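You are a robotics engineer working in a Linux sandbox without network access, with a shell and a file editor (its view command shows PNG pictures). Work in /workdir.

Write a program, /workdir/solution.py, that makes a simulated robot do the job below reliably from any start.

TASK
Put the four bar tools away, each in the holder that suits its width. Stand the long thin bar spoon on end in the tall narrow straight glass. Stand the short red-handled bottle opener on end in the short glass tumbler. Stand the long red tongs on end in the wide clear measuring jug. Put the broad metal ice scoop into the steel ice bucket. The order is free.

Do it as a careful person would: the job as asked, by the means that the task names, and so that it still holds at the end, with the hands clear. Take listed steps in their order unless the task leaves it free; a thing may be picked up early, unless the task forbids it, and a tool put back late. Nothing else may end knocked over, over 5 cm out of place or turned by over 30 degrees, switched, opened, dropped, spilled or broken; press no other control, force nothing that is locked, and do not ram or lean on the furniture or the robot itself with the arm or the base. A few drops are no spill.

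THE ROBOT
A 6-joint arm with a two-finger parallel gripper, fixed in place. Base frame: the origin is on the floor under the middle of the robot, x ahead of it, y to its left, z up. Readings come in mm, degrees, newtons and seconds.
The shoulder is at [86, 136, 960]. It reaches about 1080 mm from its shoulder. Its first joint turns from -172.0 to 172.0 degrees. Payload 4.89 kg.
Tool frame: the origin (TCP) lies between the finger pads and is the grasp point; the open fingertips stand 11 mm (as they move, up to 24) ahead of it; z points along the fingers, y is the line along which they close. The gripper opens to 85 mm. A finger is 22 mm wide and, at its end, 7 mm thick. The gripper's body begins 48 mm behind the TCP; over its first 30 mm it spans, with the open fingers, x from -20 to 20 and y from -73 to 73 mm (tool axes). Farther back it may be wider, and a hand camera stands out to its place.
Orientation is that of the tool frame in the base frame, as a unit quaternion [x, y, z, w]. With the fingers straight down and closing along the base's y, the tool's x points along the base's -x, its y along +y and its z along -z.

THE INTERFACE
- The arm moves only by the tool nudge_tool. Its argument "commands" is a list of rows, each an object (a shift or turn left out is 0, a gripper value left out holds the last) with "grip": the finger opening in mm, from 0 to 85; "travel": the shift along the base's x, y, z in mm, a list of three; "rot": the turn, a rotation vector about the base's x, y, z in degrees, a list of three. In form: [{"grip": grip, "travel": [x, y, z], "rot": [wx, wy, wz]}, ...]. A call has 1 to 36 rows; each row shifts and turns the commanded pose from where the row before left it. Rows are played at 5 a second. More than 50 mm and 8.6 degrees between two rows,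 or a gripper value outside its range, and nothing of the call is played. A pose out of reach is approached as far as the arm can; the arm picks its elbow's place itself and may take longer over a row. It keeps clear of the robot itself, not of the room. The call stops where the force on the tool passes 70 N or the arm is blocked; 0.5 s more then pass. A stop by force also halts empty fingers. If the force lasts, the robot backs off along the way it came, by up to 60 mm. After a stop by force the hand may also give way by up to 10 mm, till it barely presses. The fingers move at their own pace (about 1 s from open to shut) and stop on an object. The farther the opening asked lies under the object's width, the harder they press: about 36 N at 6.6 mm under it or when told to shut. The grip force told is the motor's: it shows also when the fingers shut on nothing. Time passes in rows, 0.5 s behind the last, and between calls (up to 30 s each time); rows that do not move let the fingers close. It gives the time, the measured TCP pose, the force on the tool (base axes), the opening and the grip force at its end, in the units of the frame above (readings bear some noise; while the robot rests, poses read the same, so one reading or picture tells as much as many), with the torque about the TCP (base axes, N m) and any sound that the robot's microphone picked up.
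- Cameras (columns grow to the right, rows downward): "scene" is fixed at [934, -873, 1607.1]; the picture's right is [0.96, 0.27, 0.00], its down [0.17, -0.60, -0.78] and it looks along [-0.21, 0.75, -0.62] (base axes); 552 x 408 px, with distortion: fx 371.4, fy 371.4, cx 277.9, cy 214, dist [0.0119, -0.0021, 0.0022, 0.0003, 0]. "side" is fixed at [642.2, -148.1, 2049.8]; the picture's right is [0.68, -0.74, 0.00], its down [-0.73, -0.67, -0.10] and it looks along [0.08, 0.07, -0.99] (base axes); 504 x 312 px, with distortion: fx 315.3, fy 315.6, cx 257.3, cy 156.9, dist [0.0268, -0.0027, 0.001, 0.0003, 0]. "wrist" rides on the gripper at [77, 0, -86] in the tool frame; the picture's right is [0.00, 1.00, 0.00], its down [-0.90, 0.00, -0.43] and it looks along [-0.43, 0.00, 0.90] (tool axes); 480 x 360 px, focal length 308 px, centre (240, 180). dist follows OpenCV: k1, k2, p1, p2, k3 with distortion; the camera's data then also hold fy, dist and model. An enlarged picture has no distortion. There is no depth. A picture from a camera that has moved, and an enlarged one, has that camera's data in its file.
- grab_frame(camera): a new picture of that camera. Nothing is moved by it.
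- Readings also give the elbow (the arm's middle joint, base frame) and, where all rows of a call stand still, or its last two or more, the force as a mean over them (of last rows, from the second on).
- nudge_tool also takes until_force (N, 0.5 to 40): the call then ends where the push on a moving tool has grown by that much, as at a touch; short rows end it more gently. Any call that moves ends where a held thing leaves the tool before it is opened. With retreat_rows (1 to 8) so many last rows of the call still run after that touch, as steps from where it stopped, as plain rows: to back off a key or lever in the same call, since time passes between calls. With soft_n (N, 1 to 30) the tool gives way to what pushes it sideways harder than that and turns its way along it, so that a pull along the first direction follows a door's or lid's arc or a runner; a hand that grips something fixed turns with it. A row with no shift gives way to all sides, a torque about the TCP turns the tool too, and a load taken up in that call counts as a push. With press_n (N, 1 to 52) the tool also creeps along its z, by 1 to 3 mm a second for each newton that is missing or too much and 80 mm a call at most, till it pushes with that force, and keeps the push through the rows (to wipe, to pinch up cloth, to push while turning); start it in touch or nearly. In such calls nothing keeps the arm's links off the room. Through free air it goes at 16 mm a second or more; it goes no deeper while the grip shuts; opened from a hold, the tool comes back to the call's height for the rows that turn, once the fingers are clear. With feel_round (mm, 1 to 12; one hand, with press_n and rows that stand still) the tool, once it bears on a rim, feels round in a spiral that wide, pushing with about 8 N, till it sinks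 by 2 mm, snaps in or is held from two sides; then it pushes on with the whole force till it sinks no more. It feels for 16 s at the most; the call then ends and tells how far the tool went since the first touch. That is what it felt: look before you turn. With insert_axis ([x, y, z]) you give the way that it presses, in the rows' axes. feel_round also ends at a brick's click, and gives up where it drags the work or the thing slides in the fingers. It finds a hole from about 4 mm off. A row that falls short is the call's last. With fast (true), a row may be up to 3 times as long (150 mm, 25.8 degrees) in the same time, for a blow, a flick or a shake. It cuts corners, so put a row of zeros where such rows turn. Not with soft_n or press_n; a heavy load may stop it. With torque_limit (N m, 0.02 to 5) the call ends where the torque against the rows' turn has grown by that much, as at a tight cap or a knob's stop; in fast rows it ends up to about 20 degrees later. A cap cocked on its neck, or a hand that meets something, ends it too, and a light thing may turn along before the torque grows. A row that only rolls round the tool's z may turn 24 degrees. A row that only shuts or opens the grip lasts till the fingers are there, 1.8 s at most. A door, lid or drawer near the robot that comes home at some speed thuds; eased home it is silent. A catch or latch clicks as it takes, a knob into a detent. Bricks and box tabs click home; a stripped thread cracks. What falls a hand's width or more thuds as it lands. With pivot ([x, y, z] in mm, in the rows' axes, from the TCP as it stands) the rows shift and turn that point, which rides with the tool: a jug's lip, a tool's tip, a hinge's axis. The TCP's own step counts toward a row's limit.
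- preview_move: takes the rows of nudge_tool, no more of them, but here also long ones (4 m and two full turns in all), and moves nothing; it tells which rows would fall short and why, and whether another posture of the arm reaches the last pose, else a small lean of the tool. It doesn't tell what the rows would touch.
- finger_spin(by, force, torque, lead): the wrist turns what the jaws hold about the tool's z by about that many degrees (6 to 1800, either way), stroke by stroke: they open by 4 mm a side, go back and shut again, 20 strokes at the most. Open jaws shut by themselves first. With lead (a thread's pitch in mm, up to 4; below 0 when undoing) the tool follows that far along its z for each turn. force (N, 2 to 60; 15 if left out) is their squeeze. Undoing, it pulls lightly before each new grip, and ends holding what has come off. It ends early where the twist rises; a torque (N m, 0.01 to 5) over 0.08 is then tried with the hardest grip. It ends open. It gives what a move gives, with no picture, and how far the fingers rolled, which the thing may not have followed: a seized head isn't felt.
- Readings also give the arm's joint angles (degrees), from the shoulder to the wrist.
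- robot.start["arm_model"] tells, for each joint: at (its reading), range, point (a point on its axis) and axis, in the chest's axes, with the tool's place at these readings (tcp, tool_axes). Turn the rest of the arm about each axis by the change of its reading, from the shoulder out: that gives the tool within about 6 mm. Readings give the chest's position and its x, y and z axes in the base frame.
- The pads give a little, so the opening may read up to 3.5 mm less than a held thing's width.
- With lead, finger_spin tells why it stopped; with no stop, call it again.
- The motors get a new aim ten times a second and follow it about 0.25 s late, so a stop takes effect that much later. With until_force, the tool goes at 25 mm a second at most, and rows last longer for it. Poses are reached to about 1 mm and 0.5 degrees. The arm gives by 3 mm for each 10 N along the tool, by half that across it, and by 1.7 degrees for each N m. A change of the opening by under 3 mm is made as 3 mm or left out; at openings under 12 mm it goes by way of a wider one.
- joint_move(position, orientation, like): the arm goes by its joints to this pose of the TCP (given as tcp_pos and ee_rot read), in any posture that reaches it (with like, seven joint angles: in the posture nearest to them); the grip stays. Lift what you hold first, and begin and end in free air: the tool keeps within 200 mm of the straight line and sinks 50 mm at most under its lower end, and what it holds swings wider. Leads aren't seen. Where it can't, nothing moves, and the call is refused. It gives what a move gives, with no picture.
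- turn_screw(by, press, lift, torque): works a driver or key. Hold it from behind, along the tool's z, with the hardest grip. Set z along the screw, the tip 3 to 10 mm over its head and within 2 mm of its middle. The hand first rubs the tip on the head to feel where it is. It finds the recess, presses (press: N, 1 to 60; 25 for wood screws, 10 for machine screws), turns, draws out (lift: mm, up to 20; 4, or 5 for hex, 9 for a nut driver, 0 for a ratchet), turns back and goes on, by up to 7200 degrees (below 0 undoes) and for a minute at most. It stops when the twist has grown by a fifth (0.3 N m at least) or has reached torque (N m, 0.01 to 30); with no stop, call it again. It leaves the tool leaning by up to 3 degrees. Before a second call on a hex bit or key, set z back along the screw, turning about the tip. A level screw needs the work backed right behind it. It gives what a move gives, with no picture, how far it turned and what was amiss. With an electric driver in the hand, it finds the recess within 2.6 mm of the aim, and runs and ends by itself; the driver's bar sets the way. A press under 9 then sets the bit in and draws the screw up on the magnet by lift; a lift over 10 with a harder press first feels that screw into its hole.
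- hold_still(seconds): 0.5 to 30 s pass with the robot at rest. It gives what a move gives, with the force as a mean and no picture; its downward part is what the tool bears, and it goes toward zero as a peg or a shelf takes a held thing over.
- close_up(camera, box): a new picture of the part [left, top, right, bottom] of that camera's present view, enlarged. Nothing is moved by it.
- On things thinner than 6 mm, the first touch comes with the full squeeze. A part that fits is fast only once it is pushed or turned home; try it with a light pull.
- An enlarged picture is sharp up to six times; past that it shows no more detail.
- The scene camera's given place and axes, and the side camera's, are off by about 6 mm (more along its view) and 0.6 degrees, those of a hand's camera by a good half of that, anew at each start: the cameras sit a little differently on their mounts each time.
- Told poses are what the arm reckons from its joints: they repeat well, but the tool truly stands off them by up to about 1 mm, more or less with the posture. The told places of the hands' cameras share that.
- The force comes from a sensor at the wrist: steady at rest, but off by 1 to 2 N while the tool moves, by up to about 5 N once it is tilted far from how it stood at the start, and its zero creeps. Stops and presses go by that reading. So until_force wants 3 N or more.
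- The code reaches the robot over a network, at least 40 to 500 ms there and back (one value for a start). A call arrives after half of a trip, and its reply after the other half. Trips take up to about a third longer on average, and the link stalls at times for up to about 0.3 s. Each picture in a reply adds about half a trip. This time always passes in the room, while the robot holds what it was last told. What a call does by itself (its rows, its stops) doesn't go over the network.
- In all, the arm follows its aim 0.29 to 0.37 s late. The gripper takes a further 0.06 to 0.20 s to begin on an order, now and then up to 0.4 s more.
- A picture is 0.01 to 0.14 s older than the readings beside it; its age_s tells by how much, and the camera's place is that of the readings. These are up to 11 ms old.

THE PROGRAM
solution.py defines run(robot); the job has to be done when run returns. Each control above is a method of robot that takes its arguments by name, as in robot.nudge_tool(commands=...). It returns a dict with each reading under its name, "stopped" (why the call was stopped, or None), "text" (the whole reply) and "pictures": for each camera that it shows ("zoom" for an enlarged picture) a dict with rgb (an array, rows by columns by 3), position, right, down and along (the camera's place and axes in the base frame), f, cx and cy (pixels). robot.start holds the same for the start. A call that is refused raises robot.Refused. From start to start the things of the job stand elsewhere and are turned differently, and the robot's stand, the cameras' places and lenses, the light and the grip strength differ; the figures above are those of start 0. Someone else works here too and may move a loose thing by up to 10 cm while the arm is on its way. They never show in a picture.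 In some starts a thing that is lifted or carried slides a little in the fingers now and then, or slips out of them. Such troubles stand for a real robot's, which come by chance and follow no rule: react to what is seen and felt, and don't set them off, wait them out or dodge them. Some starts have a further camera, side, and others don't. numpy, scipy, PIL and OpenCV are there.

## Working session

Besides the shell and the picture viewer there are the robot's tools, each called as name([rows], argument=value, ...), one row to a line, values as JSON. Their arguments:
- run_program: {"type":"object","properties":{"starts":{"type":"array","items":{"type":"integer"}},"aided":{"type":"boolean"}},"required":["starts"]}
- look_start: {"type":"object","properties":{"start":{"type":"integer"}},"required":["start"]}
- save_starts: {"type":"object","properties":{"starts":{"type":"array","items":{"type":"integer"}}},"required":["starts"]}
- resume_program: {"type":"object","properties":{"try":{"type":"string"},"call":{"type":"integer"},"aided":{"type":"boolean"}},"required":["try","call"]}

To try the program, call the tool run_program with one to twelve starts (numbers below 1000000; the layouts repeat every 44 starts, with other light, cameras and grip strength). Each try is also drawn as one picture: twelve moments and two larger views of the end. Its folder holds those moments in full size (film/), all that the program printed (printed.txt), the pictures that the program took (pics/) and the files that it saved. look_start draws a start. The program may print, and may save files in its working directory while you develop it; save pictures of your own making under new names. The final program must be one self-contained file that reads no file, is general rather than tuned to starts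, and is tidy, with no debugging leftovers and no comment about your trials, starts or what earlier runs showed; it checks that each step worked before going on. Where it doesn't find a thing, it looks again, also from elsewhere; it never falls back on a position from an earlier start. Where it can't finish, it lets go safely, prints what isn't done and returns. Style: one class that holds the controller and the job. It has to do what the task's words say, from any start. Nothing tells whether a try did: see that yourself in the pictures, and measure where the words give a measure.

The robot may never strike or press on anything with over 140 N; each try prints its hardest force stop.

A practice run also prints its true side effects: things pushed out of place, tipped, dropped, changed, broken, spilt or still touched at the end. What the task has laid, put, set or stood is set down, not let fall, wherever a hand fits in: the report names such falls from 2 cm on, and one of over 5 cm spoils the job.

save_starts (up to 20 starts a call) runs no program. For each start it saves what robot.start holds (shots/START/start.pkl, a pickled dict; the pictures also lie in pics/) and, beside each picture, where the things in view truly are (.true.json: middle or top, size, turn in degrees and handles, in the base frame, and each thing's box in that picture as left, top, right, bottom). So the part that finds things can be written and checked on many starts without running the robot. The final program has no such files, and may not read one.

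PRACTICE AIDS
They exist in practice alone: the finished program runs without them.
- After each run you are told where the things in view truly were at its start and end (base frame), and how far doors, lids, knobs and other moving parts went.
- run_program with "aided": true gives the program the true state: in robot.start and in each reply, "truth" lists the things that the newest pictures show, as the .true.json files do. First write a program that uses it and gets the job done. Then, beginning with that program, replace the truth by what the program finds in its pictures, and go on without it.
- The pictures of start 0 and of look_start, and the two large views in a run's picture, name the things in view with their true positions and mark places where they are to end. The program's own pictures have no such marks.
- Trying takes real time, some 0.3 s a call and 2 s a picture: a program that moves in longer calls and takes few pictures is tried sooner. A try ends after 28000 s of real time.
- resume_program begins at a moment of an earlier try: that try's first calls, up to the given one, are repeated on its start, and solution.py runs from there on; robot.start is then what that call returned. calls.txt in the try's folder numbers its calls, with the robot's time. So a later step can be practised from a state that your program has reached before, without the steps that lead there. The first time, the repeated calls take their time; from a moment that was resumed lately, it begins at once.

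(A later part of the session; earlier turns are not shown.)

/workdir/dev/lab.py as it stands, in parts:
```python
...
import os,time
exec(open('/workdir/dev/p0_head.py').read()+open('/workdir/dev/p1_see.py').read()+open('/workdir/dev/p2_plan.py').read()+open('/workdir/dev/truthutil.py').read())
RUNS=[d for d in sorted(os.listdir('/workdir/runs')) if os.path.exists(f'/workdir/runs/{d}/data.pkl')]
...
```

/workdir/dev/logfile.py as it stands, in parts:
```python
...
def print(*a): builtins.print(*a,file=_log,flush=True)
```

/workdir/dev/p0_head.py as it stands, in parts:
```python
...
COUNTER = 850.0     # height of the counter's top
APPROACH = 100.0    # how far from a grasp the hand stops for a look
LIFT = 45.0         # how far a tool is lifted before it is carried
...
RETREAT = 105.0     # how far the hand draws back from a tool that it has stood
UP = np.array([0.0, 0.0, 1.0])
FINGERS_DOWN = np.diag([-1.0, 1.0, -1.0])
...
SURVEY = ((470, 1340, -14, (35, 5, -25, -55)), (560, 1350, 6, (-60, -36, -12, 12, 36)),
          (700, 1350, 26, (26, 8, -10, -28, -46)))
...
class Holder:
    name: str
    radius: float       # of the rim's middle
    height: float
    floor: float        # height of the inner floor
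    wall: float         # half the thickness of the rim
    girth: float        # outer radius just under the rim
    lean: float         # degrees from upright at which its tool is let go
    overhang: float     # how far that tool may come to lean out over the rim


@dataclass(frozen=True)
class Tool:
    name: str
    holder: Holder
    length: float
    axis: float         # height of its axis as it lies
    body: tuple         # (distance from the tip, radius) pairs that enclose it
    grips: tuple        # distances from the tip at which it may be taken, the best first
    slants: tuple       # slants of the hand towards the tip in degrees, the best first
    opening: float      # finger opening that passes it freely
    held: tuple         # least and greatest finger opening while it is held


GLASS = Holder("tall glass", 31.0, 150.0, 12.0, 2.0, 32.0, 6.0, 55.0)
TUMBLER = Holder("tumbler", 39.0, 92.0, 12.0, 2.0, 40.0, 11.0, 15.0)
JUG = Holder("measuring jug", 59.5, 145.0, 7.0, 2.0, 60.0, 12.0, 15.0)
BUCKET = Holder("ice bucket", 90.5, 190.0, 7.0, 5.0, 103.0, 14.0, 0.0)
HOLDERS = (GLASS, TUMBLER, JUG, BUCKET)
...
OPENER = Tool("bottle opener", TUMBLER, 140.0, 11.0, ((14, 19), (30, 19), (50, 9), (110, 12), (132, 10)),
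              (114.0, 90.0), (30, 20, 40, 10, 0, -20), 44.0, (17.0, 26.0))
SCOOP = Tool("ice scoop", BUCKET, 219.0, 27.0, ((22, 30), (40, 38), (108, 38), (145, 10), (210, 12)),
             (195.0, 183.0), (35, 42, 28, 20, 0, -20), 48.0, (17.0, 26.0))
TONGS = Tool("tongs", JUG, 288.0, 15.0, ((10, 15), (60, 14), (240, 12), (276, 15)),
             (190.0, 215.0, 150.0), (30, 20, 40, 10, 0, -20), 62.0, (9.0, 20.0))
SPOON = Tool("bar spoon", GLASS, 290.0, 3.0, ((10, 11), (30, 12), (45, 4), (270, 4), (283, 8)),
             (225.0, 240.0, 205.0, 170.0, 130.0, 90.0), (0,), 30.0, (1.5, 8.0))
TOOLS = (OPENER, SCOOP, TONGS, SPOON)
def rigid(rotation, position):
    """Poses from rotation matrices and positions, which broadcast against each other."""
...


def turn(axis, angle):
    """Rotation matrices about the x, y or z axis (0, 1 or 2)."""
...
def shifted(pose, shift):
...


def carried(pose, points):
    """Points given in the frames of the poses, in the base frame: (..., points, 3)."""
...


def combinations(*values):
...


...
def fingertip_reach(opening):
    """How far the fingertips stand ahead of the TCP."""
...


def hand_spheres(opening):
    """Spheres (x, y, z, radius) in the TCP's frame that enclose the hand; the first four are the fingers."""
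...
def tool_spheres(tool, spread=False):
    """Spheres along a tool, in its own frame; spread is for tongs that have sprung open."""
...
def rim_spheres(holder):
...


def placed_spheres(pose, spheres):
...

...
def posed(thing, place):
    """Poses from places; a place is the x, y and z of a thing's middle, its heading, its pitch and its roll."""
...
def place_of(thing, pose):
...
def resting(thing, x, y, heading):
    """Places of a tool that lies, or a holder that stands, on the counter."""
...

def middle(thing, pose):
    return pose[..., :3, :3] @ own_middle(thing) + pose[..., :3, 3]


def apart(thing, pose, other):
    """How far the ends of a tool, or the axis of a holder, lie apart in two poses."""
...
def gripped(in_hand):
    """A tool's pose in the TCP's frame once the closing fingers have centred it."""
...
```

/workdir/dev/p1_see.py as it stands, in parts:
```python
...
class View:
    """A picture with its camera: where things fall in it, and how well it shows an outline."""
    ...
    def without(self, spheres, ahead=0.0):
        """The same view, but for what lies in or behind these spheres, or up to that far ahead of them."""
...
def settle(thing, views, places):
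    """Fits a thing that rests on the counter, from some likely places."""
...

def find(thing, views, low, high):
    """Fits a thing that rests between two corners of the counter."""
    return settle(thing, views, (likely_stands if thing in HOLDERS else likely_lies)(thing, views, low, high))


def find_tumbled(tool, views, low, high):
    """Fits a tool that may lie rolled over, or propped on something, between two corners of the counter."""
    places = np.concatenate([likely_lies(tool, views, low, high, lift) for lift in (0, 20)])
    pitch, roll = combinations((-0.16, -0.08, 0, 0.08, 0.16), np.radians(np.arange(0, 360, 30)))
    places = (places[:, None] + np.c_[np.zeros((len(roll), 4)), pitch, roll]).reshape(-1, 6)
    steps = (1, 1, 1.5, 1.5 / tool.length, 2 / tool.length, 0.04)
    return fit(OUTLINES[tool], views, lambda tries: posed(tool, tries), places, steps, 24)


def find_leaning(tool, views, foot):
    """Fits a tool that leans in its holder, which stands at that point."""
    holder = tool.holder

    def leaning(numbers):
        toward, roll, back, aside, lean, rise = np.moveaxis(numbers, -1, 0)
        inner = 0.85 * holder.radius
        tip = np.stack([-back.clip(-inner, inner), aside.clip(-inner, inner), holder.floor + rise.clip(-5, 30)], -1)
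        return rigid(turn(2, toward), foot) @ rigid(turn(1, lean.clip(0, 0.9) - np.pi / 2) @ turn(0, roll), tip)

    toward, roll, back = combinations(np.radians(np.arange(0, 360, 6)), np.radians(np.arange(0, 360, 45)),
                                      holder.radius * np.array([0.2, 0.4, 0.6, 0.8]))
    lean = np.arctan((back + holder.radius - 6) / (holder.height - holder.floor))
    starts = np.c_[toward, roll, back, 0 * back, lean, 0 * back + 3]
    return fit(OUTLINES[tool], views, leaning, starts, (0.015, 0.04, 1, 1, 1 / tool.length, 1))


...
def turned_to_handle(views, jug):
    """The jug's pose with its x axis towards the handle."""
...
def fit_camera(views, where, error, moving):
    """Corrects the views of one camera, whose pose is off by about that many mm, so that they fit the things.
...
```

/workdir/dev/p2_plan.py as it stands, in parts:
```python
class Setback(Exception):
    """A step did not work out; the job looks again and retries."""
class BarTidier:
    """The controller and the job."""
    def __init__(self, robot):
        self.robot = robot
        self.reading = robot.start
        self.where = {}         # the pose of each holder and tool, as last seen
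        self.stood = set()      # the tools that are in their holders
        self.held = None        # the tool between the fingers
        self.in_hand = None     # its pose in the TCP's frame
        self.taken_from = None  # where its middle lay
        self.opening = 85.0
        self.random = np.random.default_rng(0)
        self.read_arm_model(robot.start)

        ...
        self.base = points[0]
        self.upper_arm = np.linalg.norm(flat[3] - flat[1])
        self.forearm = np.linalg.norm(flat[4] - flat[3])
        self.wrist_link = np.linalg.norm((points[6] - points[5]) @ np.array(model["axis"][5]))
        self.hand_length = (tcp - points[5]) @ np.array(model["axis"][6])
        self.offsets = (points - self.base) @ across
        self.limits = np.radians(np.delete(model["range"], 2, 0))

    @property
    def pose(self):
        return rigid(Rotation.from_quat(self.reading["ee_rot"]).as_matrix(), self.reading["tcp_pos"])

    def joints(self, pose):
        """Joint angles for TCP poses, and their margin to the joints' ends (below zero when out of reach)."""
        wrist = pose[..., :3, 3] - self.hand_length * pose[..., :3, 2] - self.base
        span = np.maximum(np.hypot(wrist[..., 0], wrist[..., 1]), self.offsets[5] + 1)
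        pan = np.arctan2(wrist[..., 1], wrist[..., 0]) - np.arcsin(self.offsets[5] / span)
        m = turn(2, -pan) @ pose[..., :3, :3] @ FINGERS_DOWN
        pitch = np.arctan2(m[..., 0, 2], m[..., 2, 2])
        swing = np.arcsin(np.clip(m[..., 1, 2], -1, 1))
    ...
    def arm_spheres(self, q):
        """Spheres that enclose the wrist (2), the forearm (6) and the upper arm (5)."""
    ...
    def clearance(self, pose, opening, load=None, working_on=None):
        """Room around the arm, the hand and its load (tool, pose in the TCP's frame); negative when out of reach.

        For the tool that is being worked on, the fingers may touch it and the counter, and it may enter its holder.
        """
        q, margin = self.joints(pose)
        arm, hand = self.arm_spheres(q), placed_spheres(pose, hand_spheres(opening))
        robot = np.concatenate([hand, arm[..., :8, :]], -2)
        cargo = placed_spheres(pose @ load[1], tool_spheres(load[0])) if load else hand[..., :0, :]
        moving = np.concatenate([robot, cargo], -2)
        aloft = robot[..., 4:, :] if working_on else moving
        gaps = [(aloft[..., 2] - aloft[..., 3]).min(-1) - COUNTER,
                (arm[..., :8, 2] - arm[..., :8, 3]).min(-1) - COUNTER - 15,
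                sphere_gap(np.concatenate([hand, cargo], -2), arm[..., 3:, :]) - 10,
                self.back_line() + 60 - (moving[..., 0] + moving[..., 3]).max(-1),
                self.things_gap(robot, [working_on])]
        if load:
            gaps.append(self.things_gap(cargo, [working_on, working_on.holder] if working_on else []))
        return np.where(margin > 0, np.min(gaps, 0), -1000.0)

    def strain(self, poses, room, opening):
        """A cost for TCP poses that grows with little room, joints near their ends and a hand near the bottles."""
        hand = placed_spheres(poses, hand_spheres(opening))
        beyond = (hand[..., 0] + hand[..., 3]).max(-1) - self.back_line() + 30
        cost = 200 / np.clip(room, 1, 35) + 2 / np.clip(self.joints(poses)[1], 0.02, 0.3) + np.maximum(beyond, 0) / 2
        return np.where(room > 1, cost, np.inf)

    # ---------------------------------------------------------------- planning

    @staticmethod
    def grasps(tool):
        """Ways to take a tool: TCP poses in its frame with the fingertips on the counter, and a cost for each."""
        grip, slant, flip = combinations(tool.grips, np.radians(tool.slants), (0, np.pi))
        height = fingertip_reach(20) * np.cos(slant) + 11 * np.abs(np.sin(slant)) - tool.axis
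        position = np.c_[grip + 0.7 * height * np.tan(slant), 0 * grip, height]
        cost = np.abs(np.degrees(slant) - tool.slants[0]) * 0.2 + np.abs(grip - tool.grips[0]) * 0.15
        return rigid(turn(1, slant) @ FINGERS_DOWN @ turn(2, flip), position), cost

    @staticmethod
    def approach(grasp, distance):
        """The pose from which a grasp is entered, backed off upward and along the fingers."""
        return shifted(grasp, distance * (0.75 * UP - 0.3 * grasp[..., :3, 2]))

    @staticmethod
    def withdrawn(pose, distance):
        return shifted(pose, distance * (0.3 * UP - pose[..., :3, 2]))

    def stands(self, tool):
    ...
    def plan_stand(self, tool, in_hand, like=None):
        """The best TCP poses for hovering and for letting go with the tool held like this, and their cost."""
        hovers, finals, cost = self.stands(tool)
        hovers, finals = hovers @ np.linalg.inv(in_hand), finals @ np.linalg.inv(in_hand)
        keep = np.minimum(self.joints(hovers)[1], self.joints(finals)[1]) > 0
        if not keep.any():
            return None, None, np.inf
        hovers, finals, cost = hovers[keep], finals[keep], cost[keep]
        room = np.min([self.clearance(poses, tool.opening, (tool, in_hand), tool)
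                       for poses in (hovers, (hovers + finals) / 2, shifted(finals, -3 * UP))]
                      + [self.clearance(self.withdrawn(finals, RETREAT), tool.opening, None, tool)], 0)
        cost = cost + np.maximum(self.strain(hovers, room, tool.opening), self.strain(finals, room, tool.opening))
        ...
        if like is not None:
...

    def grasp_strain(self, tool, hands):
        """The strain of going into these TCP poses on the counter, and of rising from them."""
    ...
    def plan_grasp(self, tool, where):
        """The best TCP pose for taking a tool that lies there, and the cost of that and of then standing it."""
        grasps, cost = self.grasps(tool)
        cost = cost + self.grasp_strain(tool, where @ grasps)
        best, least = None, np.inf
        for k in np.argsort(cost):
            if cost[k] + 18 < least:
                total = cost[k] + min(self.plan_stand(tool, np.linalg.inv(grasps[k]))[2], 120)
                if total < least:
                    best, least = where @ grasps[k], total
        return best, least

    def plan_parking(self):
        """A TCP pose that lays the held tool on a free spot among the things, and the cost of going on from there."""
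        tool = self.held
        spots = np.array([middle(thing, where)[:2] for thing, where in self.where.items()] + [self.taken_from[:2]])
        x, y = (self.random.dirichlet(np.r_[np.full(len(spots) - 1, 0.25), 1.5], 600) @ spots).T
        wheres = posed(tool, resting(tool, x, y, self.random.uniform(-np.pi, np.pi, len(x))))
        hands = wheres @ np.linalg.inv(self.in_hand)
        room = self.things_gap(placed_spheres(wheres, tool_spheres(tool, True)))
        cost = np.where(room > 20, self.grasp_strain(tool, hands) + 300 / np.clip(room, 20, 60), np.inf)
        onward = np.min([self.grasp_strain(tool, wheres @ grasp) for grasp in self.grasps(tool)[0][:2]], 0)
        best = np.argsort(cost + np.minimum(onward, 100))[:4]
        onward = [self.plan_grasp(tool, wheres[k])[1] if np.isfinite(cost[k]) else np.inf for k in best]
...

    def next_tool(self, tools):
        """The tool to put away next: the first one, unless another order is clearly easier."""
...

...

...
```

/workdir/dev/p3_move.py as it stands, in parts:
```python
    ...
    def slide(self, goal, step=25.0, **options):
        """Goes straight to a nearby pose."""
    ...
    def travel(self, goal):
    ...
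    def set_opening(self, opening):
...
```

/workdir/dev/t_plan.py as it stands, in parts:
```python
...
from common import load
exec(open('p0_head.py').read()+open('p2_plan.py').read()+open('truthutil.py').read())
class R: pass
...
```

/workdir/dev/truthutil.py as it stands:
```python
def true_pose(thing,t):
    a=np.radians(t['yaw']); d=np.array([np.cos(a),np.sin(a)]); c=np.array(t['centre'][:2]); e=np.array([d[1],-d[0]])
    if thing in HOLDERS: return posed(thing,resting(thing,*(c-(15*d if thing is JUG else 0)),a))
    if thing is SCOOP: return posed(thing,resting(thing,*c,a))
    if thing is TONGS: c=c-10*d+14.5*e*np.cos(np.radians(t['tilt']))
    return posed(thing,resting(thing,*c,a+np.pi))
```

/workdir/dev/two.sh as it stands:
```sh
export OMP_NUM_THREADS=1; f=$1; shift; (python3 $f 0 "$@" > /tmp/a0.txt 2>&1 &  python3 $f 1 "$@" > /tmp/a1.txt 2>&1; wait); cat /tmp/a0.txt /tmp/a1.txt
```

View /workdir/view/a.png

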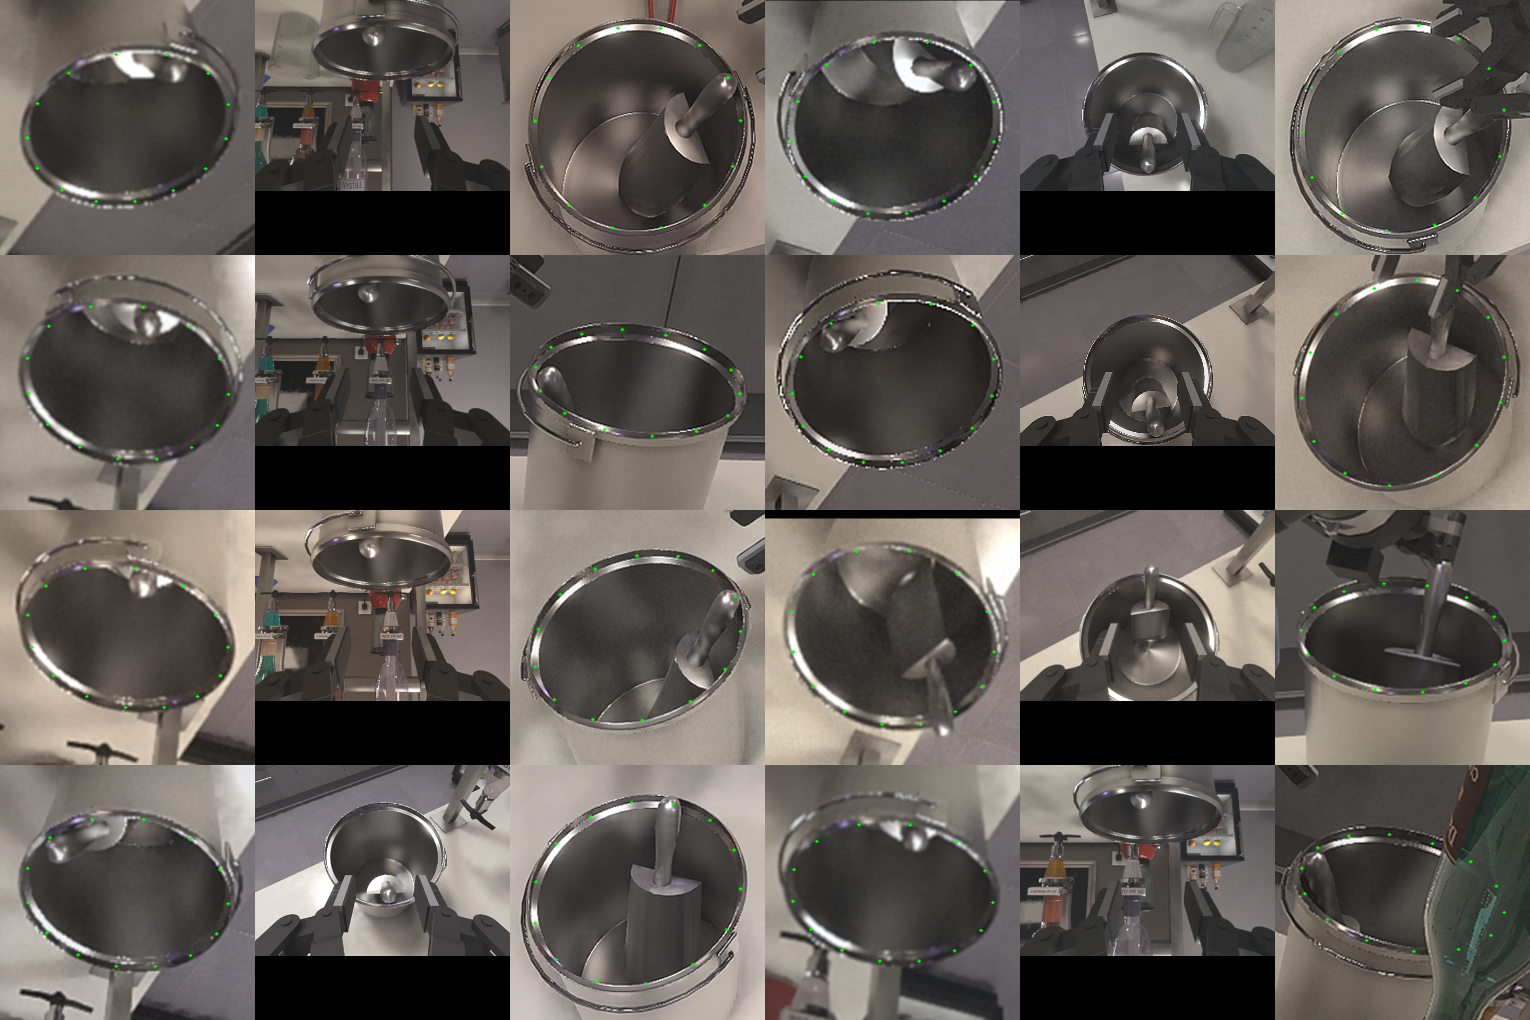

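```bash
cd /workdir/dev; grep -h MOVED ../runs/00[789]*/log.txt | grep -E 'look|5.0|4.0' | grep -oE 'MOVED [a-z ]+ \[[^]]*\] to \[[^]]*\] yaw [^ ]+ tilt [0-9]+' | awk -F'[][]' '{split($2,a," "); if (a[1]^2+a[2]^2>2500) print}' | head -12
python3 - <<'E'
s=open('p0_head.py').read()
s=s.replace('''    overhang: float     # how far that tool may come to lean out over the rim
''','''    overhang: float     # how far that tool may come to lean out over the rim
    sure: float         # the match from which it counts as seen
''')
s=s.replace('''    held: tuple         # least and greatest finger opening while it is held
''','''    held: tuple         # least and greatest finger opening while it is held
    rise: float         # slope at which the hand draws back from it
    sure: float         # the match from which it counts as seen lying
''')
s=s.replace("32.0, 6.0, 55.0)","32.0, 6.0, 55.0, 0.22)").replace("40.0, 11.0, 15.0)","40.0, 11.0, 15.0, 0.22)").replace("60.0, 12.0, 15.0)","60.0, 12.0, 15.0, 0.22)").replace("103.0, 14.0, 0.0)","103.0, 14.0, 0.0, 0.16)")
s=s.replace("44.0, (17.0, 26.0))","44.0, (15.0, 27.0), 0.9, 0.40)").replace("48.0, (17.0, 26.0))","48.0, (15.0, 27.0), 1.2, 0.30)")
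s=s.replace("(190.0, 215.0, 150.0), (30, 20, 40, 10, 0, -20), 62.0, (9.0, 20.0))","(168.0, 190.0, 215.0, 140.0), (20, 10, 30, 0, 40, -20), 70.0, (7.0, 27.0), 0.3, 0.36)")
s=s.replace("30.0, (1.5, 8.0))","30.0, (1.5, 8.0), 0.3, 0.30)")
s=s.replace('''UP = np.array''','''AREA = (290.0, -900.0), (1130.0, 580.0)     # corners of the part of the counter that is searched
UP = np.array''')
s=s.replace('''def middle(thing''','''def levelled(tool, pose):
    """A lying tool's pose without its roll."""
    return posed(tool, place_of(tool, pose) * (1, 1, 1, 1, 1, 0))


def middle(thing''')
open('p0_head.py','w').write(s)

s=open('p1_see.py').read()
a=s.index("def find(thing"); b=s.index("def find_tumbled(")
s=s[:a]+'''def find(thing, views, low, high):
    """Fits a thing that rests between two corners of the counter."""
    return settle(thing, views, (likely_stands if thing in HOLDERS else likely_lies)(thing, views, low, high))


def find_again(thing, views, pose):
    """Fits a thing where it was last seen or, where that is clearly better, some way off."""
    place = place_of(thing, pose)
    others = (likely_stands if thing in HOLDERS else likely_lies)(thing, views, place[:2] - 125, place[:2] + 125)
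    if thing in HOLDERS:
        others[:, 3] = place[3]
    near, far = settle(thing, views, place), settle(thing, views, others[np.cos(others[:, 3] - place[3]) > 0])
    return far if far[1] > near[1] + 0.08 else near


'''+s[b:]
s=s.replace("holder.radius * np.array([0.2, 0.4, 0.6, 0.8]))","holder.radius * np.linspace(-0.4, 0.8, 7))")
s=s.replace("np.radians(np.arange(0, 360, 6)), np.radians(np.arange(0, 360, 45)),","np.radians(np.arange(0, 360, 5)), np.radians(np.arange(0, 360, 45)),")
open('p1_see.py','w').write(s)

s=open('p2_plan.py').read()
s=s.replace('''        self.taken_from = None  # where its middle lay
        self.opening = 85.0
''','''        self.taken_from = None  # the pose in which it lay
        self.opening = 85.0
        self.corrections = {}   # for each camera, from its told pose to its true one
''')
s=s.replace("        return np.where(margin > 0, np.min(gaps, 0), -1000.0)","        return np.minimum(np.min(gaps, 0), np.where(margin > 0, np.inf, 500 * margin - 10))")
s=s.replace('''    def withdrawn(pose, distance):
        return shifted(pose, distance * (0.3 * UP - pose[..., :3, 2]))
''','''    def withdrawn(pose, tool, in_hand, distance):
        """The pose to which the hand draws back from a tool that it has stood: sideways off it, and upward."""
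        away = in_hand[2, 0] * in_hand[:3, 0] - UP
        way = pose[..., :3, :3] @ away / np.linalg.norm(away) + tool.rise * UP
        return shifted(pose, distance * way / np.hypot(1, tool.rise))
''')
s=s.replace('''                      + [self.clearance(self.withdrawn(finals, RETREAT), tool.opening, None, tool)], 0)''','''                      + [self.clearance(self.withdrawn(finals, tool, in_hand, share * RETREAT), tool.opening, None, tool)
                         for share in (0.25, 0.6, 1)], 0)''')
s=s.replace('''        cost = cost + self.grasp_strain(tool, where @ grasps)
''','''        hands = levelled(tool, where) @ grasps
        lowest = hands[:, 2, 3] + fingertip_reach(20) * hands[:, 2, 2] - 11 * np.abs(hands[:, 2, 0])
        hands = shifted(hands, np.outer(np.maximum(COUNTER - lowest, 0), UP))
        cost = cost + self.grasp_strain(tool, hands)
''')
s=s.replace('''self.plan_stand(tool, np.linalg.inv(grasps[k]))[2], 120)''','''self.plan_stand(tool, np.linalg.inv(hands[k]) @ where)[2], 120)''')
s=s.replace("best, least = where @ grasps[k], total","best, least = hands[k], total")
s=s.replace('''        spots = np.array([middle(thing, where)[:2] for thing, where in self.where.items()] + [self.taken_from[:2]])
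''','''        spots = np.array([middle(thing, where)[:2] for thing, where in [*self.where.items(), (tool, self.taken_from)]])
''')
s=s.replace('''        hands = wheres @ np.linalg.inv(self.in_hand)
''','''        wheres = wheres @ np.linalg.inv(levelled(tool, self.taken_from)) @ self.taken_from
        hands = wheres @ np.linalg.inv(self.in_hand)
''')
s=s.replace('''        onward = np.min([self.grasp_strain(tool, wheres @ grasp) for grasp in self.grasps(tool)[0][:2]], 0)
''','''        onward = np.min([self.grasp_strain(tool, flat @ grasp) for grasp in self.grasps(tool)[0][:2]], 0)
''')
s=s.replace('''        wheres = posed(tool, resting(tool, x, y, self.random.uniform(-np.pi, np.pi, len(x))))
        wheres = wheres @''','''        flat = posed(tool, resting(tool, x, y, self.random.uniform(-np.pi, np.pi, len(x))))
        wheres = flat @''')
s=s.replace('''    def next_tool(self''','''    def plan_look(self, holder):
        """A TCP pose from which the hand camera looks into a holder: steeply where its wall hides what is in it."""
        mount = np.linalg.inv(self.pose_in(self.robot.start)) @ View(self.robot.start["pictures"]["wrist"]).told
        side, tilt, roll, distance = combinations(np.radians(np.arange(0, 360, 30)), np.radians((3, 12, 22, 35)),
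                                                  np.radians(np.arange(0, 360, 30)), (320, 400))
        rotation = turn(2, side) @ turn(1, tilt) @ turn(2, roll) @ FINGERS_DOWN
        target = self.where[holder][:3, 3] + 0.7 * holder.height * UP
        poses = rigid(rotation, target - distance[:, None] * rotation[:, :, 2]) @ np.linalg.inv(mount)
        cost = self.strain(poses, self.clearance(poses, self.opening) - 15, self.opening) + distance / 20
        cost += (60 if holder is BUCKET else -30) * tilt + 5 * np.abs(self.joints(poses)[0] - self.joints(self.pose)[0]).sum(1)
        if np.isinf(cost.min()):
            raise Setback(f"there is no room to look into the {holder.name}")
        return poses[cost.argmin()]

    def next_tool(self''')
s=s.replace('''    @property
    def pose(self):
        return rigid(Rotation.from_quat(self.reading["ee_rot"]).as_matrix(), self.reading["tcp_pos"])
''','''    @staticmethod
    def pose_in(reading):
        return rigid(Rotation.from_quat(reading["ee_rot"]).as_matrix(), reading["tcp_pos"])

    @property
    def pose(self):
        return self.pose_in(self.reading)
''')
open('p2_plan.py','w').write(s)
E
cat > p3b_look.py <<'E'

    # ---------------------------------------------------------------- looking

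    def look(self, camera, around=None):
        """A new view, enlarged to show these spheres if any are given. What the robot itself hides is left out."""
        correction = self.corrections.get(camera, np.eye(4))
        if around is None:
            picture = self.robot.grab_frame(camera=camera)["pictures"][camera]
        else:
            box = View(self.robot.start["pictures"][camera], correction).box(around)
            picture = self.robot.close_up(camera=camera, box=box)["pictures"]["zoom"]
        hand = placed_spheres(self.pose, hand_spheres(self.reading["grip_width"]))
        own = hand[:10] if camera == "wrist" else np.r_[hand, self.arm_spheres(self.joints(self.pose)[0])]
        return View(picture, correction).without(own)

    def fixed_cameras(self):
        return [camera for camera in ("scene", "side") if camera in self.robot.start["pictures"]]

    def without_tools(self, views, but=None):
        """The views without the tools that are known to lie there."""
        spheres = [placed_spheres(where, tool_spheres(thing, True)) for thing, where in self.where.items()
                   if thing in TOOLS and thing is not but]
        return [view.without(np.concatenate(spheres)) for view in views] if spheres else views

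    def without_rim(self, views, holder):
        return [view.without(placed_spheres(self.where[holder], rim_spheres(holder)), 400) for view in views]

    def sweep(self):
        """Views of the whole counter by camera; the hand camera's are from somewhat other places each time."""
        self.set_opening(85.0)
        views = {"wrist": []}
        stray = self.random.uniform(-6, 6) if self.corrections else 0.0
        x, y = combinations((350, 1080), (-750, 520))
        for reach, height, tilt, bearings in SURVEY:
            for bearing in np.radians(np.add(bearings, stray)):
                self.travel(rigid(turn(2, bearing) @ turn(1, -np.radians(tilt)) @ FINGERS_DOWN,
                                  np.r_[self.base[:2], height] + turn(2, bearing) @ (reach, 0, 0)))
                views["wrist"].append(self.look("wrist"))
                for camera in self.fixed_cameras():
                    if camera not in views:
                        views[camera] = [self.look(camera, np.c_[x, y, 0 * x + COUNTER + 50, 0 * x + 50])]
        return views

    def calibrate(self, views):
        """Finds how each camera truly sits, from the things on the counter."""
        hand_views = views["wrist"]
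        found = {thing: find(thing, hand_views, *AREA) for thing in HOLDERS + TOOLS}
        where = {thing: pose for thing, (pose, seen) in found.items() if seen > thing.sure}
        if len(where) < 4:
            raise Setback("too few things are seen on the counter")
        for _ in range(2):
            self.corrections["wrist"] = fit_camera(hand_views, where, 3.0, True)
            where = {thing: settle(thing, hand_views, place_of(thing, pose))[0] for thing, pose in where.items()}
        for camera in self.fixed_cameras():
            self.corrections[camera] = fit_camera(views[camera], where, 6.0, False)

    def find_holder(self, holder, views):
        if holder in self.where:
            pose, seen = find_again(holder, views, self.where[holder])
        else:
            pose, seen = find(holder, views, *AREA)
        if seen > holder.sure:
            self.where[holder] = turned_to_handle(views, pose) if holder is JUG else pose

    def find_lying(self, tool, views):
        """Looks for a tool on the counter; True if it is there."""
        views = self.without_tools(views)
        pose, seen = find(tool, views, *AREA)
        tumbled, seen_tumbled = find_tumbled(tool, views, *AREA)
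        if seen_tumbled > seen + 0.06:
            pose, seen = tumbled, seen_tumbled - 0.03
        if seen > tool.sure:
            self.where[tool] = pose
        return tool in self.where

    def stands_in_holder(self, tool, views):
        """Whether the tool is seen in its holder, in these views or else in a closer look."""
        def seen_in(some):
            return find_leaning(tool, self.without_rim(some, tool.holder), self.where[tool.holder][:3, 3])[1] > 0.25

        if tool.holder not in self.where:
            return False
        if seen_in(views):
            return True
        self.travel(self.plan_look(tool.holder))
        return seen_in([self.look("wrist")])

    def survey(self):
        """Looks over the whole counter and notes where the holders and the tools are."""
        views = self.sweep()
        if not self.corrections:
            self.calibrate(views)
        views = views["wrist"]
        for holder in HOLDERS:
            self.find_holder(holder, views)
        self.stood = {tool for tool in TOOLS if tool in self.stood and self.stands_in_holder(tool, views)}
        self.where = {holder: self.where[holder] for holder in HOLDERS if holder in self.where}
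        for tool in (TONGS, SCOOP, OPENER, SPOON):
            if tool not in self.stood and not self.find_lying(tool, views) and self.stands_in_holder(tool, views):
                self.stood.add(tool)

    def confirm(self, tool, tolerance):
        """Looks at a lying tool from close by; it is a setback if it lies farther than that from where it was."""
        was = self.where[tool]
        views = [self.look("wrist"), self.look("scene", np.r_[middle(tool, was), tool.length / 2 + 110][None])]
        self.where[tool], seen = find_again(tool, self.without_tools(views, tool), was)
        if seen < 0.11 or apart(tool, was, self.where[tool]) > tolerance:
            raise Setback(f"the {tool.name} is not where it was seen")

    def watch_held_tool(self):
        """Notes whether the held tool's holder has been moved; returns the tool's pose in the TCP's frame, as now seen."""
        tool, holder = self.held, self.held.holder
        body = placed_spheres(self.pose @ self.in_hand, tool_spheres(tool)) + (0, 0, 0, 30)
        around = np.r_[body, [np.r_[middle(holder, self.where[holder]), holder.radius + 125]]]
        views = [self.look(camera, around) for camera in self.fixed_cameras()]
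        pose, seen = find_again(holder, views, self.where[holder])
        if seen > holder.sure and apart(holder, pose, self.where[holder]) > 10:
            self.where[holder] = turned_to_handle(views, pose) if holder is JUG else pose
        pose, seen = find_held(tool, self.without_rim(views[:1], holder), self.pose, self.in_hand)
        return np.linalg.inv(self.pose) @ pose if seen > 0.13 else self.in_hand
E
cat > p4_job.py <<'E'

    # ---------------------------------------------------------------- the job

    def land(self, tool, grasp):
        """Lowers the open fingers round a tool until they feel the counter."""
        if not self.slide(self.approach(grasp, 8), 5.0, until_force=5.0):
            self.slide(shifted(grasp, -10 * UP), 1.0, until_force=4.0)
        growth = (fingertip_reach(20) - fingertip_reach(tool.opening)) * -grasp[2, 2]
        if self.pose[2, 3] - grasp[2, 3] + growth > 3:
            raise Setback(f"the fingers met something over the {tool.name}")
        if tool is not SPOON:
            self.slide(shifted(self.pose, (growth + 3) * UP))

    def pick(self, tool):
        planned = levelled(tool, self.where[tool])
        grasp, _ = self.plan_grasp(tool, self.where[tool])
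        if grasp is None:
            raise Setback(f"there is no room to take the {tool.name}")
        self.set_opening(tool.opening)
        self.travel(self.approach(grasp, APPROACH))
        self.confirm(tool, 20)
        self.land(tool, levelled(tool, self.where[tool]) @ np.linalg.inv(planned) @ grasp)
        self.confirm(tool, 14)
        self.set_opening(0.0)
        self.opening = self.reading["grip_width"]
        if not tool.held[0] <= self.opening <= tool.held[1]:
            self.set_opening(tool.opening)
            raise Setback(f"the fingers missed the {tool.name}")
        self.held, self.taken_from = tool, self.where.pop(tool)
        self.in_hand = gripped(np.linalg.inv(self.pose) @ self.taken_from)
        self.slide(shifted(self.pose, LIFT * UP), 10.0)

    def lay_down(self, hand):
        """Lays the held tool on the counter with the TCP at about this pose."""
        tool = self.held
        self.travel(shifted(hand, LIFT * UP))
        self.slide(shifted(hand, -15 * UP), 2.0, until_force=3.0)
        self.slide(shifted(self.pose, (fingertip_reach(20) - fingertip_reach(tool.opening)) * 0.3 * UP))
        self.held, self.where[tool] = None, hand @ self.in_hand
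        self.set_opening(tool.opening)
        self.slide(self.approach(self.pose, APPROACH), 10.0)

    def line_up(self):
        """Brings the held tool's tip over the middle of its holder, by sight; returns the TCP's pose for letting go."""
        hover, final, cost = self.plan_stand(self.held, self.in_hand)
        for tolerance in (6, 12, 16, 16):
            if cost == np.inf:
                break
            self.travel(hover)
            self.in_hand = self.watch_held_tool()
            hover, final, cost = self.plan_stand(self.held, self.in_hand, hover)
            if cost < np.inf and apart(self.held, self.pose @ self.in_hand, hover @ self.in_hand) < tolerance:
                self.slide(hover, 10.0)
                return final
        raise Setback(f"the {self.held.name} cannot be lined up with the {self.held.holder.name}")

    def lower(self, final):
        """Lowers the held tool until it feels its holder's floor; True if it then is seen to stand inside."""
        holder = self.held.holder
        stopped = (self.slide(shifted(final, 14 * UP), 5.0, until_force=4.0)
                   or self.slide(shifted(final, -20 * UP), 1.5, until_force=3.0))
        if not stopped or self.pose[2, 3] - final[2, 3] > 20:
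            return False
        tip = (self.pose @ self.watch_held_tool())[:2, 3]
        return np.linalg.norm(tip - self.where[holder][:2, 3]) < holder.radius

    def stand(self):
        tool = self.held
        for _ in range(3):
            final = self.line_up()
            hover = self.pose
            if self.lower(final):
                self.let_go()
                around = np.r_[middle(tool.holder, self.where[tool.holder]) + 50 * UP, tool.length / 2 + 70][None]
                if not self.stands_in_holder(tool, [self.look("wrist"), self.look("scene", around)]):
                    raise Setback(f"the {tool.name} is not seen in the {tool.holder.name}")
                return
            self.slide(hover, 10.0)
        raise Setback(f"the {tool.name} does not go into the {tool.holder.name}")

    def let_go(self):
        """Leaves the held tool in its holder."""
        tool, self.held = self.held, None
        self.stood.add(tool)
        self.set_opening(tool.opening)
        self.slide(self.withdrawn(self.pose, tool, self.in_hand, RETREAT), 10.0)

    def put_away(self, tool):
        """Takes a tool and stands it; where the grasp at hand does not suit that, the tool is first laid afresh."""
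        for regrasps_left in (2, 1, 0):
            self.pick(tool)
            cost = self.plan_stand(tool, self.in_hand)[2]
            parking, onward = self.plan_parking() if regrasps_left and cost > 45 else (None, np.inf)
            if parking is None or onward + 10 >= cost:
                return self.stand()
            self.lay_down(parking)

    def get_clear(self):
        """Lays down what is held, and takes the hand up from the counter."""
        if self.held:
            parking, _ = self.plan_parking()
            self.lay_down(self.taken_from @ np.linalg.inv(self.in_hand) if parking is None else parking)
        if self.pose[2, 3] < COUNTER + APPROACH:
            self.slide(self.approach(self.pose, COUNTER + APPROACH - self.pose[2, 3]), 10.0)

    def run(self):
        attempts, fruitless = dict.fromkeys(TOOLS, 0), 0
        for rounds_left in range(14, -1, -1):
            try:
                self.get_clear()
                self.survey()
                ready = [tool for tool in TOOLS if tool in self.where and tool.holder in self.where]
                fruitless += not ready
                if len(self.stood) == len(TOOLS) or fruitless == 3 or not rounds_left:
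                    break
                while ready:
                    tool = self.next_tool([tool for tool in ready if attempts[tool] < 4] or ready)
                    attempts[tool] += 1
                    self.put_away(tool)
                    ready.remove(tool)
            except (Setback, self.robot.Refused) as setback:
                print(f"Setback: {setback}.")
        for tool in TOOLS:
            if tool not in self.stood:
                print(f"Not done: the {tool.name} is not seen in the {tool.holder.name}.")
E
cat > p9_tail.py <<'E'


def run(robot):
    BarTidier(robot).run()
E
cat > p5_log.py <<'E'

import pickle,time
NAME={t.name:t for t in TOOLS+HOLDERS}
def _wrap(f):
    def g(*a,**k):
        r=f(*a,**k); _scores.append(f"{f.__name__}({a[0].name[-5:]}) {r[1]:.2f}"); return r
    return g
_scores=[]
find,find_again,find_tumbled,find_leaning,find_held=map(_wrap,(find,find_again,find_tumbled,find_leaning,find_held))
class Spy:
    def __init__(s,robot,owner): s.r=robot; s.o=owner; s.start=robot.start; s.Refused=robot.Refused
    def _seen(s,r):
        for t in r.get('truth') or []: s.o.see(t)
        return r
    def nudge_tool(s,**k): return s._seen(s.r.nudge_tool(**k))
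    def _pic(s,r,cam,key):
        p=r['pictures'][key]; s.o.shots.append(dict(p,rgb=cv2.imencode('.png',p['rgb'])[1],camera=cam,pose=s.o.pose,opening=s.o.reading['grip_width'])); return s._seen(r)
    def grab_frame(s,camera): return s._pic(s.r.grab_frame(camera=camera),camera,camera)
    def close_up(s,camera,box): return s._pic(s.r.close_up(camera=camera,box=box),camera,'zoom')
class Logged(BarTidier):
    def __init__(self,robot):
        self.shots=[]; self.last={t['name']:t for t in robot.start.get('truth') or []}; self.data=open('data.pkl','wb')
        BarTidier.__init__(self,Spy(robot,self))
    def see(self,t):
        n=t['name']
        if n in self.last and not (self.held and self.held.name==n) and n in NAME:
            d=np.array(t['centre'])-self.last[n]['centre']
            if np.linalg.norm(d)>2.5: print(f"  MOVED {n} {d} to {t['centre']} yaw {self.last[n].get('yaw')}->{t.get('yaw')} tilt {t.get('tilt')}")
        self.last[n]=t
    def fixed_cameras(self):
        return BarTidier.fixed_cameras(self)[:1 if NO_SIDE else 2]
    def nudge(self, rows, **options):
        try: return BarTidier.nudge(self, rows, **options)
        finally:
            r=self.reading; print(f"  {r['t']:.1f} {len(rows)}r {options.get('until_force','')} p{np.round(r['tcp_pos'])} F{r['contact_force']} g{r['grip_width']} {(r['stopped'] or '')[:40]}")
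    def keep(self,tag,tool,before,note=''):
        print(f"# {self.reading['t']:.0f} {tag} {tool and tool.name[-5:]} {note} | {' '.join(_scores)}"); _scores.clear()
        pickle.dump(dict(tag=tag,tool=tool and tool.name,shots=self.shots,truth=dict(self.last),in_hand=self.in_hand,corrections=self.corrections,
            held=self.held and self.held.name,stood=[t.name for t in self.stood],before={k.name:v for k,v in before.items()},where={k.name:v for k,v in self.where.items()},t=self.reading['t']),self.data); self.data.flush(); self.shots=[]
    def err(self,t):
        if t.name not in self.last or t not in self.where: return '-'
        p=place_of(t,self.where[t]); odd=f"[z{p[2]-COUNTER:.0f} p{np.degrees(p[4]):.0f} r{np.degrees(p[5]):.0f} tilt{self.last[t.name].get('tilt')}]" if abs(p[4])>1e-3 else ''
        return f"{apart(t,self.where[t],true_pose(t,self.last[t.name])):.0f}"+odd
    def survey(self):
        before=dict(self.where)
        try: BarTidier.survey(self)
        finally: self.keep('survey',None,before,' '.join(t.name[-5:]+':'+('in' if t in self.stood else self.err(t)) for t in HOLDERS+TOOLS))
    def confirm(self,tool,tolerance):
        before=dict(self.where)
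        try: BarTidier.confirm(self,tool,tolerance)
        finally: self.keep('pre' if tolerance==20 else 'landed',tool,before,f"shift {apart(tool,before[tool],self.where[tool]):.0f} err {self.err(tool)}")
    def pick(self,tool):
        BarTidier.pick(self,tool); G=np.linalg.inv(self.in_hand)
        print('==',tool.name,'u',G[0,3].round(),'a',np.degrees(np.arcsin(-G[0,2])).round(),'U' if G[0,0]<0 else 'L','w',self.opening)
    def watch_held_tool(self):
        before=dict(self.where); h=self.held.holder; r=BarTidier.watch_held_tool(self); e=''
        if self.held.name in self.last:
            T=self.last[self.held.name]; c=carried(np.linalg.inv(self.pose@r),np.array([T['centre'],T['handles'][0]])); e=f"true c {c[0].round()} h {c[1].round()}"
        self.keep('held',self.held,before,f"tip shift {(r-self.in_hand)[:3,3].round()} holder {apart(h,before[h],self.where[h]):.0f} {e}"); return r
    def stands_in_holder(self,tool,views):
        r=BarTidier.stands_in_holder(self,tool,views)
        if len(views)<5: self.keep('after',tool,self.where,str(r))
        return r

def run(robot):
    Logged(robot).run()
E
cat > build.sh <<'E'
cd /workdir/dev
if [ "$1" = final ]; then cat p0_head.py p1_see.py p2_plan.py p3_move.py p3b_look.py p4_job.py p9_tail.py > ../solution.py
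else (cat p0_head.py logfile.py truthutil.py p1_see.py p2_plan.py p3_move.py p3b_look.py p4_job.py; echo "NO_SIDE=${2:-0}"; cat p5_log.py $3) > ../solution.py; fi
python3 -m py_compile ../solution.py; rm -rf ../__pycache__
E
sh build.sh dev; cat t_plan.py
```

```text
MOVED ice scoop [13. 96.  0.] to [591.0, 385.0, 871.0] yaw -74.0->-73.0 tilt 2
MOVED bottle opener [100.  -4.   0.] to [629.0, -191.0, 862.0] yaw 173.0->175.0 tilt 5
MOVED ice scoop [-51.  14. -14.] to [775.0, 408.0, 951.0] yaw -25.0->167.0 tilt 112
MOVED ice scoop [-28. -45. -13.] to [817.0, 404.0, 952.0] yaw 37.0->-112.0 tilt 112
MOVED tongs [-54.   1. 118.] to [744.0, -44.0, 1107.0] yaw -1.0->1.0 tilt 106
MOVED tongs [-272.  284. -246.] to [472.0, 240.0, 862.0] yaw 1.0->-34.0 tilt 177
MOVED bar spoon [54. 22.  0.] to [735.0, -348.0, 854.0] yaw 132.0->138.0 tilt 0
MOVED ice scoop [-62. -63.   0.] to [495.0, 311.0, 871.0] yaw -136.0->-138.0 tilt 3
MOVED ice scoop [-21. -49. -13.] to [774.0, 357.0, 952.0] yaw 66.0->-112.0 tilt 111
MOVED bottle opener [  2. -57.  -1.] to [567.0, -309.0, 861.0] yaw -155.0->177.0 tilt 18
MOVED bottle opener [-86.  25.   0.] to [515.0, -446.0, 862.0] yaw 44.0->30.0 tilt 0
MOVED tongs [  98. -162.   -6.] to [614.0, -312.0, 900.0] yaw -28.0->5.0 tilt 120
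import sys,time
from common import load
exec(open('p0_head.py').read()+open('p2_plan.py').read()+open('truthutil.py').read())
class R: pass
def setpose(b,P): b.reading=dict(b.reading,tcp_pos=P[:3,3],ee_rot=Rotation.from_matrix(P[:3,:3]).as_quat())
import pickle; A=pickle.load(open('room.pkl','rb'))
for s in range(int(sys.argv[1]),int(sys.argv[2])):
    d,T=load(s); r=R(); r.start=d; b=BarTidier(r)
    b.where={t:true_pose(t,T[t.name]) for t in TOOLS+HOLDERS}
    out=[];t0=time.time(); todo=list(TOOLS); to=0; tr=0; n=0
    while todo and n<8:
        n+=1
        t1=time.time(); t=b.next_tool(todo); to+=time.time()-t1
        try:
            b.opening=t.opening
            g,c=b.plan_grasp(t,b.where[t])
            if g is None: raise Setback(t.name)
            ih=np.linalg.inv(g)@b.where[t]
            G=np.linalg.inv(ih); r1=b.clearance(g,t.opening,None,t)
            t1=time.time()
            n1=len(b.route(b.approach(g,APPROACH))); setpose(b,shifted(g,LIFT*UP)); b.held=t;b.in_hand=ih; b.taken_from=middle(t,b.where.pop(t))
            hv,h,c=b.plan_stand(t,ih)
            if c>45:
                p,c2=b.plan_parking()
                if c2+10<c:
                    b.route(shifted(p,LIFT*UP)); b.held=None; b.where[t]=p@ih; setpose(b,b.approach(p,APPROACH)); out.append(f'RELAY {t.name[-5:]} {c:.0f}>{c2:.0f}'); continue
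            if hv is None or not np.isfinite(c): raise Setback('stand '+t.name)
            w=b.route(hv); tr+=time.time()-t1
            hs=placed_spheres(np.concatenate([w,[h]]),hand_spheres(t.opening)); xm=(hs[...,0]+hs[...,3]).max()+A[s%44][0,2]
            out.append(f"{t.name[-3:]} a{np.degrees(np.arcsin(-G[0,2])):.0f}{'U' if G[0,0]<0 else 'L'} r{r1:.0f}/{b.clearance(h,t.opening,(t,ih),t):.0f} c{c:.0f}"+(f" X{xm:.0f}" if xm>1020 else ''))
            b.held=None; b.stood.add(t); setpose(b,b.withdrawn(h,RETREAT)); todo.remove(t)
        except Setback as e: out.append('FAIL '+str(e)); b.held=None; todo.remove(t)
    print(s,'|'.join(out),f'{to:.0f}s')
```

```bash
cd /workdir/dev; sed -i "s/b.taken_from=middle(t,b.where.pop(t))/b.taken_from=b.where.pop(t)/; s/b.withdrawn(h,RETREAT)/b.withdrawn(h,t,ih,RETREAT)/; s/range(int(sys.argv\[1\]),int(sys.argv\[2\]))/range(int(sys.argv[1]),44,2)/" t_plan.py; sh two.sh t_plan.py | sed 's/ r[0-9]*\// /g'
```

```text
0 ner a30U 17 c23|oop a42U 16 c25|ngs a20U 32 c16|oon a0U 32 c25 10s
2 ner a30L 14 c70 X1020|oop a42L 30 c21|ngs a20U 33 c16|oon a0U 33 c20 11s
4 ner a30L 19 c20|oop a35L 9 c49|ngs a20U 29 c18|oon a0U 27 c19 5s
6 ner a0U 15 c34|oop a42U 16 c40|ngs a20U 30 c17|oon a0U 33 c19 7s
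8 ner a30L 10 c62|oop a42L 30 c20|ngs a20U 33 c17|oon a0U 39 c19 11s
10 ner a30U 19 c23|RELAY scoop inf>40|oop a42U 16 c25|ngs a10U 36 c28|oon a0U 42 c18 9s
12 ner a30U 17 c23|oop a42U 16 c25|ngs a20U 33 c16|oon a0U 33 c28 7s
14 ner a30U 17 c23|oop a35U 12 c33|ngs a30L 47 c23|oon a0U 27 c19 6s
16 ner a30U 17 c31|oop a28L 13 c32|ngs a20U 32 c17|oon a0U 43 c19 10s
18 RELAY pener 80>33|ner a30U 19 c21|oop a42U 16 c41|ngs a10L 30 c20|oon a0U 38 c19 10s
20 ner a30L 19 c21|oop a42U 16 c25|ngs a10L 27 c23|oon a0U 21 c30 9s
22 oop a42U 16 c25|ngs a30U 34 c15|ner a20U 19 c24|oon a0U 22 c25 14s
24 ner a30U 19 c23|oop a42L 30 c21|ngs a20U 31 c21|oon a0U 38 c19 11s
26 ner a0U 15 c33|oop a42U 16 c25|ngs a20U 33 c16|oon a0U 36 c24 7s
28 oop a42U 16 c40|ner a30L 19 c21|ngs a20U 33 c16|oon a0U 21 c41 7s
30 ner a30L 19 c20|oop a42U 16 c40|ngs a20L 36 c18|oon a0U 31 c19 11s
32 ner a30U 11 c72|RELAY scoop 103>40|oop a42U 16 c25|ngs a20U 33 c17|oon a0U 36 c21 8s
34 ner a30L 19 c21|oop a42U 16 c32|ngs a20U 32 c18|oon a0U 22 c28 9s
36 ner a30U 22 c25|oop a42U 16 c25|ngs a20U 33 c17|oon a0U 36 c20 7s
38 ner a30U 17 c23|oop a42U 16 c40|ngs a20L 30 c21|oon a0U 36 c20 11s
40 ner a30L 19 c23|RELAY scoop inf>49|oop a42U 16 c34|ngs a20U 33 c16|oon a0U 25 c27 11s
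42 ner a30U 19 c23|RELAY scoop inf>55|oop a42U 16 c40|ngs a30L 32 c19|oon a0U 37 c18 8s
1 ner a30U 17 c23|oop a42U 16 c25|ngs a20U 31 c18|oon a0U 41 c18 9s
3 RELAY pener 74>44|ner a30U 17 c31|oop a42U 16 c25|ngs a20U 33 c16|oon a0U 45 c18 15s
5 ner a30U 17 c23|oop a42U 16 c40|ngs a20L 36 c18|oon a0U 30 c21 8s
7 oop a42U 16 c25|ngs a10L 30 c22|oon a0U 23 c49|ner a30L 17 c23 11s
9 ner a30U 19 c23|ngs a20U 33 c16|oop a42U 16 c25|oon a0U 26 c34 12s
11 ner a10U 14 c60|oop a42U 16 c25|ngs a20U 30 c17|oon a0U 34 c20 8s
13 ner a30U 16 c37|oop a42U 16 c25|ngs a20U 33 c16|oon a0U 44 c18 11s
15 ner a40U 16 c45|oop a42L 13 c33|ngs a10L 30 c19|oon a0U 34 c20 8s
17 ner a30U 17 c23|oop a42U 16 c42|ngs a20U 36 c18|oon a0U 24 c22 10s
19 ner a30L 19 c21|oop a42U 16 c43|ngs a20L 36 c18|oon a-0L 16 c28 8s
21 ner a30U 17 c23|RELAY scoop 94>38|oop a35L 21 c25|ngs a20U 33 c16|oon a0U 32 c30 X1023 9s
23 ner a30L 17 c23|oop a42L 26 c23|ngs a20U 31 c17|RELAY spoon inf>40|oon a0U 24 c28 10s
25 ner a30U 19 c22|oop a35U 12 c58 X1057|ngs a10L 30 c25|oon a0U 23 c25 8s
27 ner a30U 17 c31|oop a42L 30 c20|ngs a20U 30 c17|oon a0U 32 c20 11s
29 ner a30L 19 c24|oop a28L 18 c25|ngs a20U 32 c16|oon a0U 32 c18 7s
31 ner a-0L 17 c29|oop a42U 16 c35|ngs a20U 33 c16|oon a0U 17 c30 10s
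33 oop a42U 16 c25|ner a30L 19 c23|ngs a20L 27 c22|oon a0U 26 c27 7s
35 ner a30U 17 c24|oop a42U 16 c25|ngs a10L 30 c22|oon a0U 28 c31 11s
37 ner a30L 17 c41|oop a35L 21 c26|ngs a20U 33 c17|oon a0U 34 c20 10s
39 ner a30U 19 c23|oop a35L 21 c25|ngs a20U 28 c17|oon a0U 32 c17 7s
41 ner a30U 13 c35|oop a42U 16 c25|ngs a20U 31 c17|oon a0U 32 c18 8s
43 ner a10U 18 c25|oop a42U 16 c25|ngs a20U 33 c16|oon a0U 20 c39 12s
```

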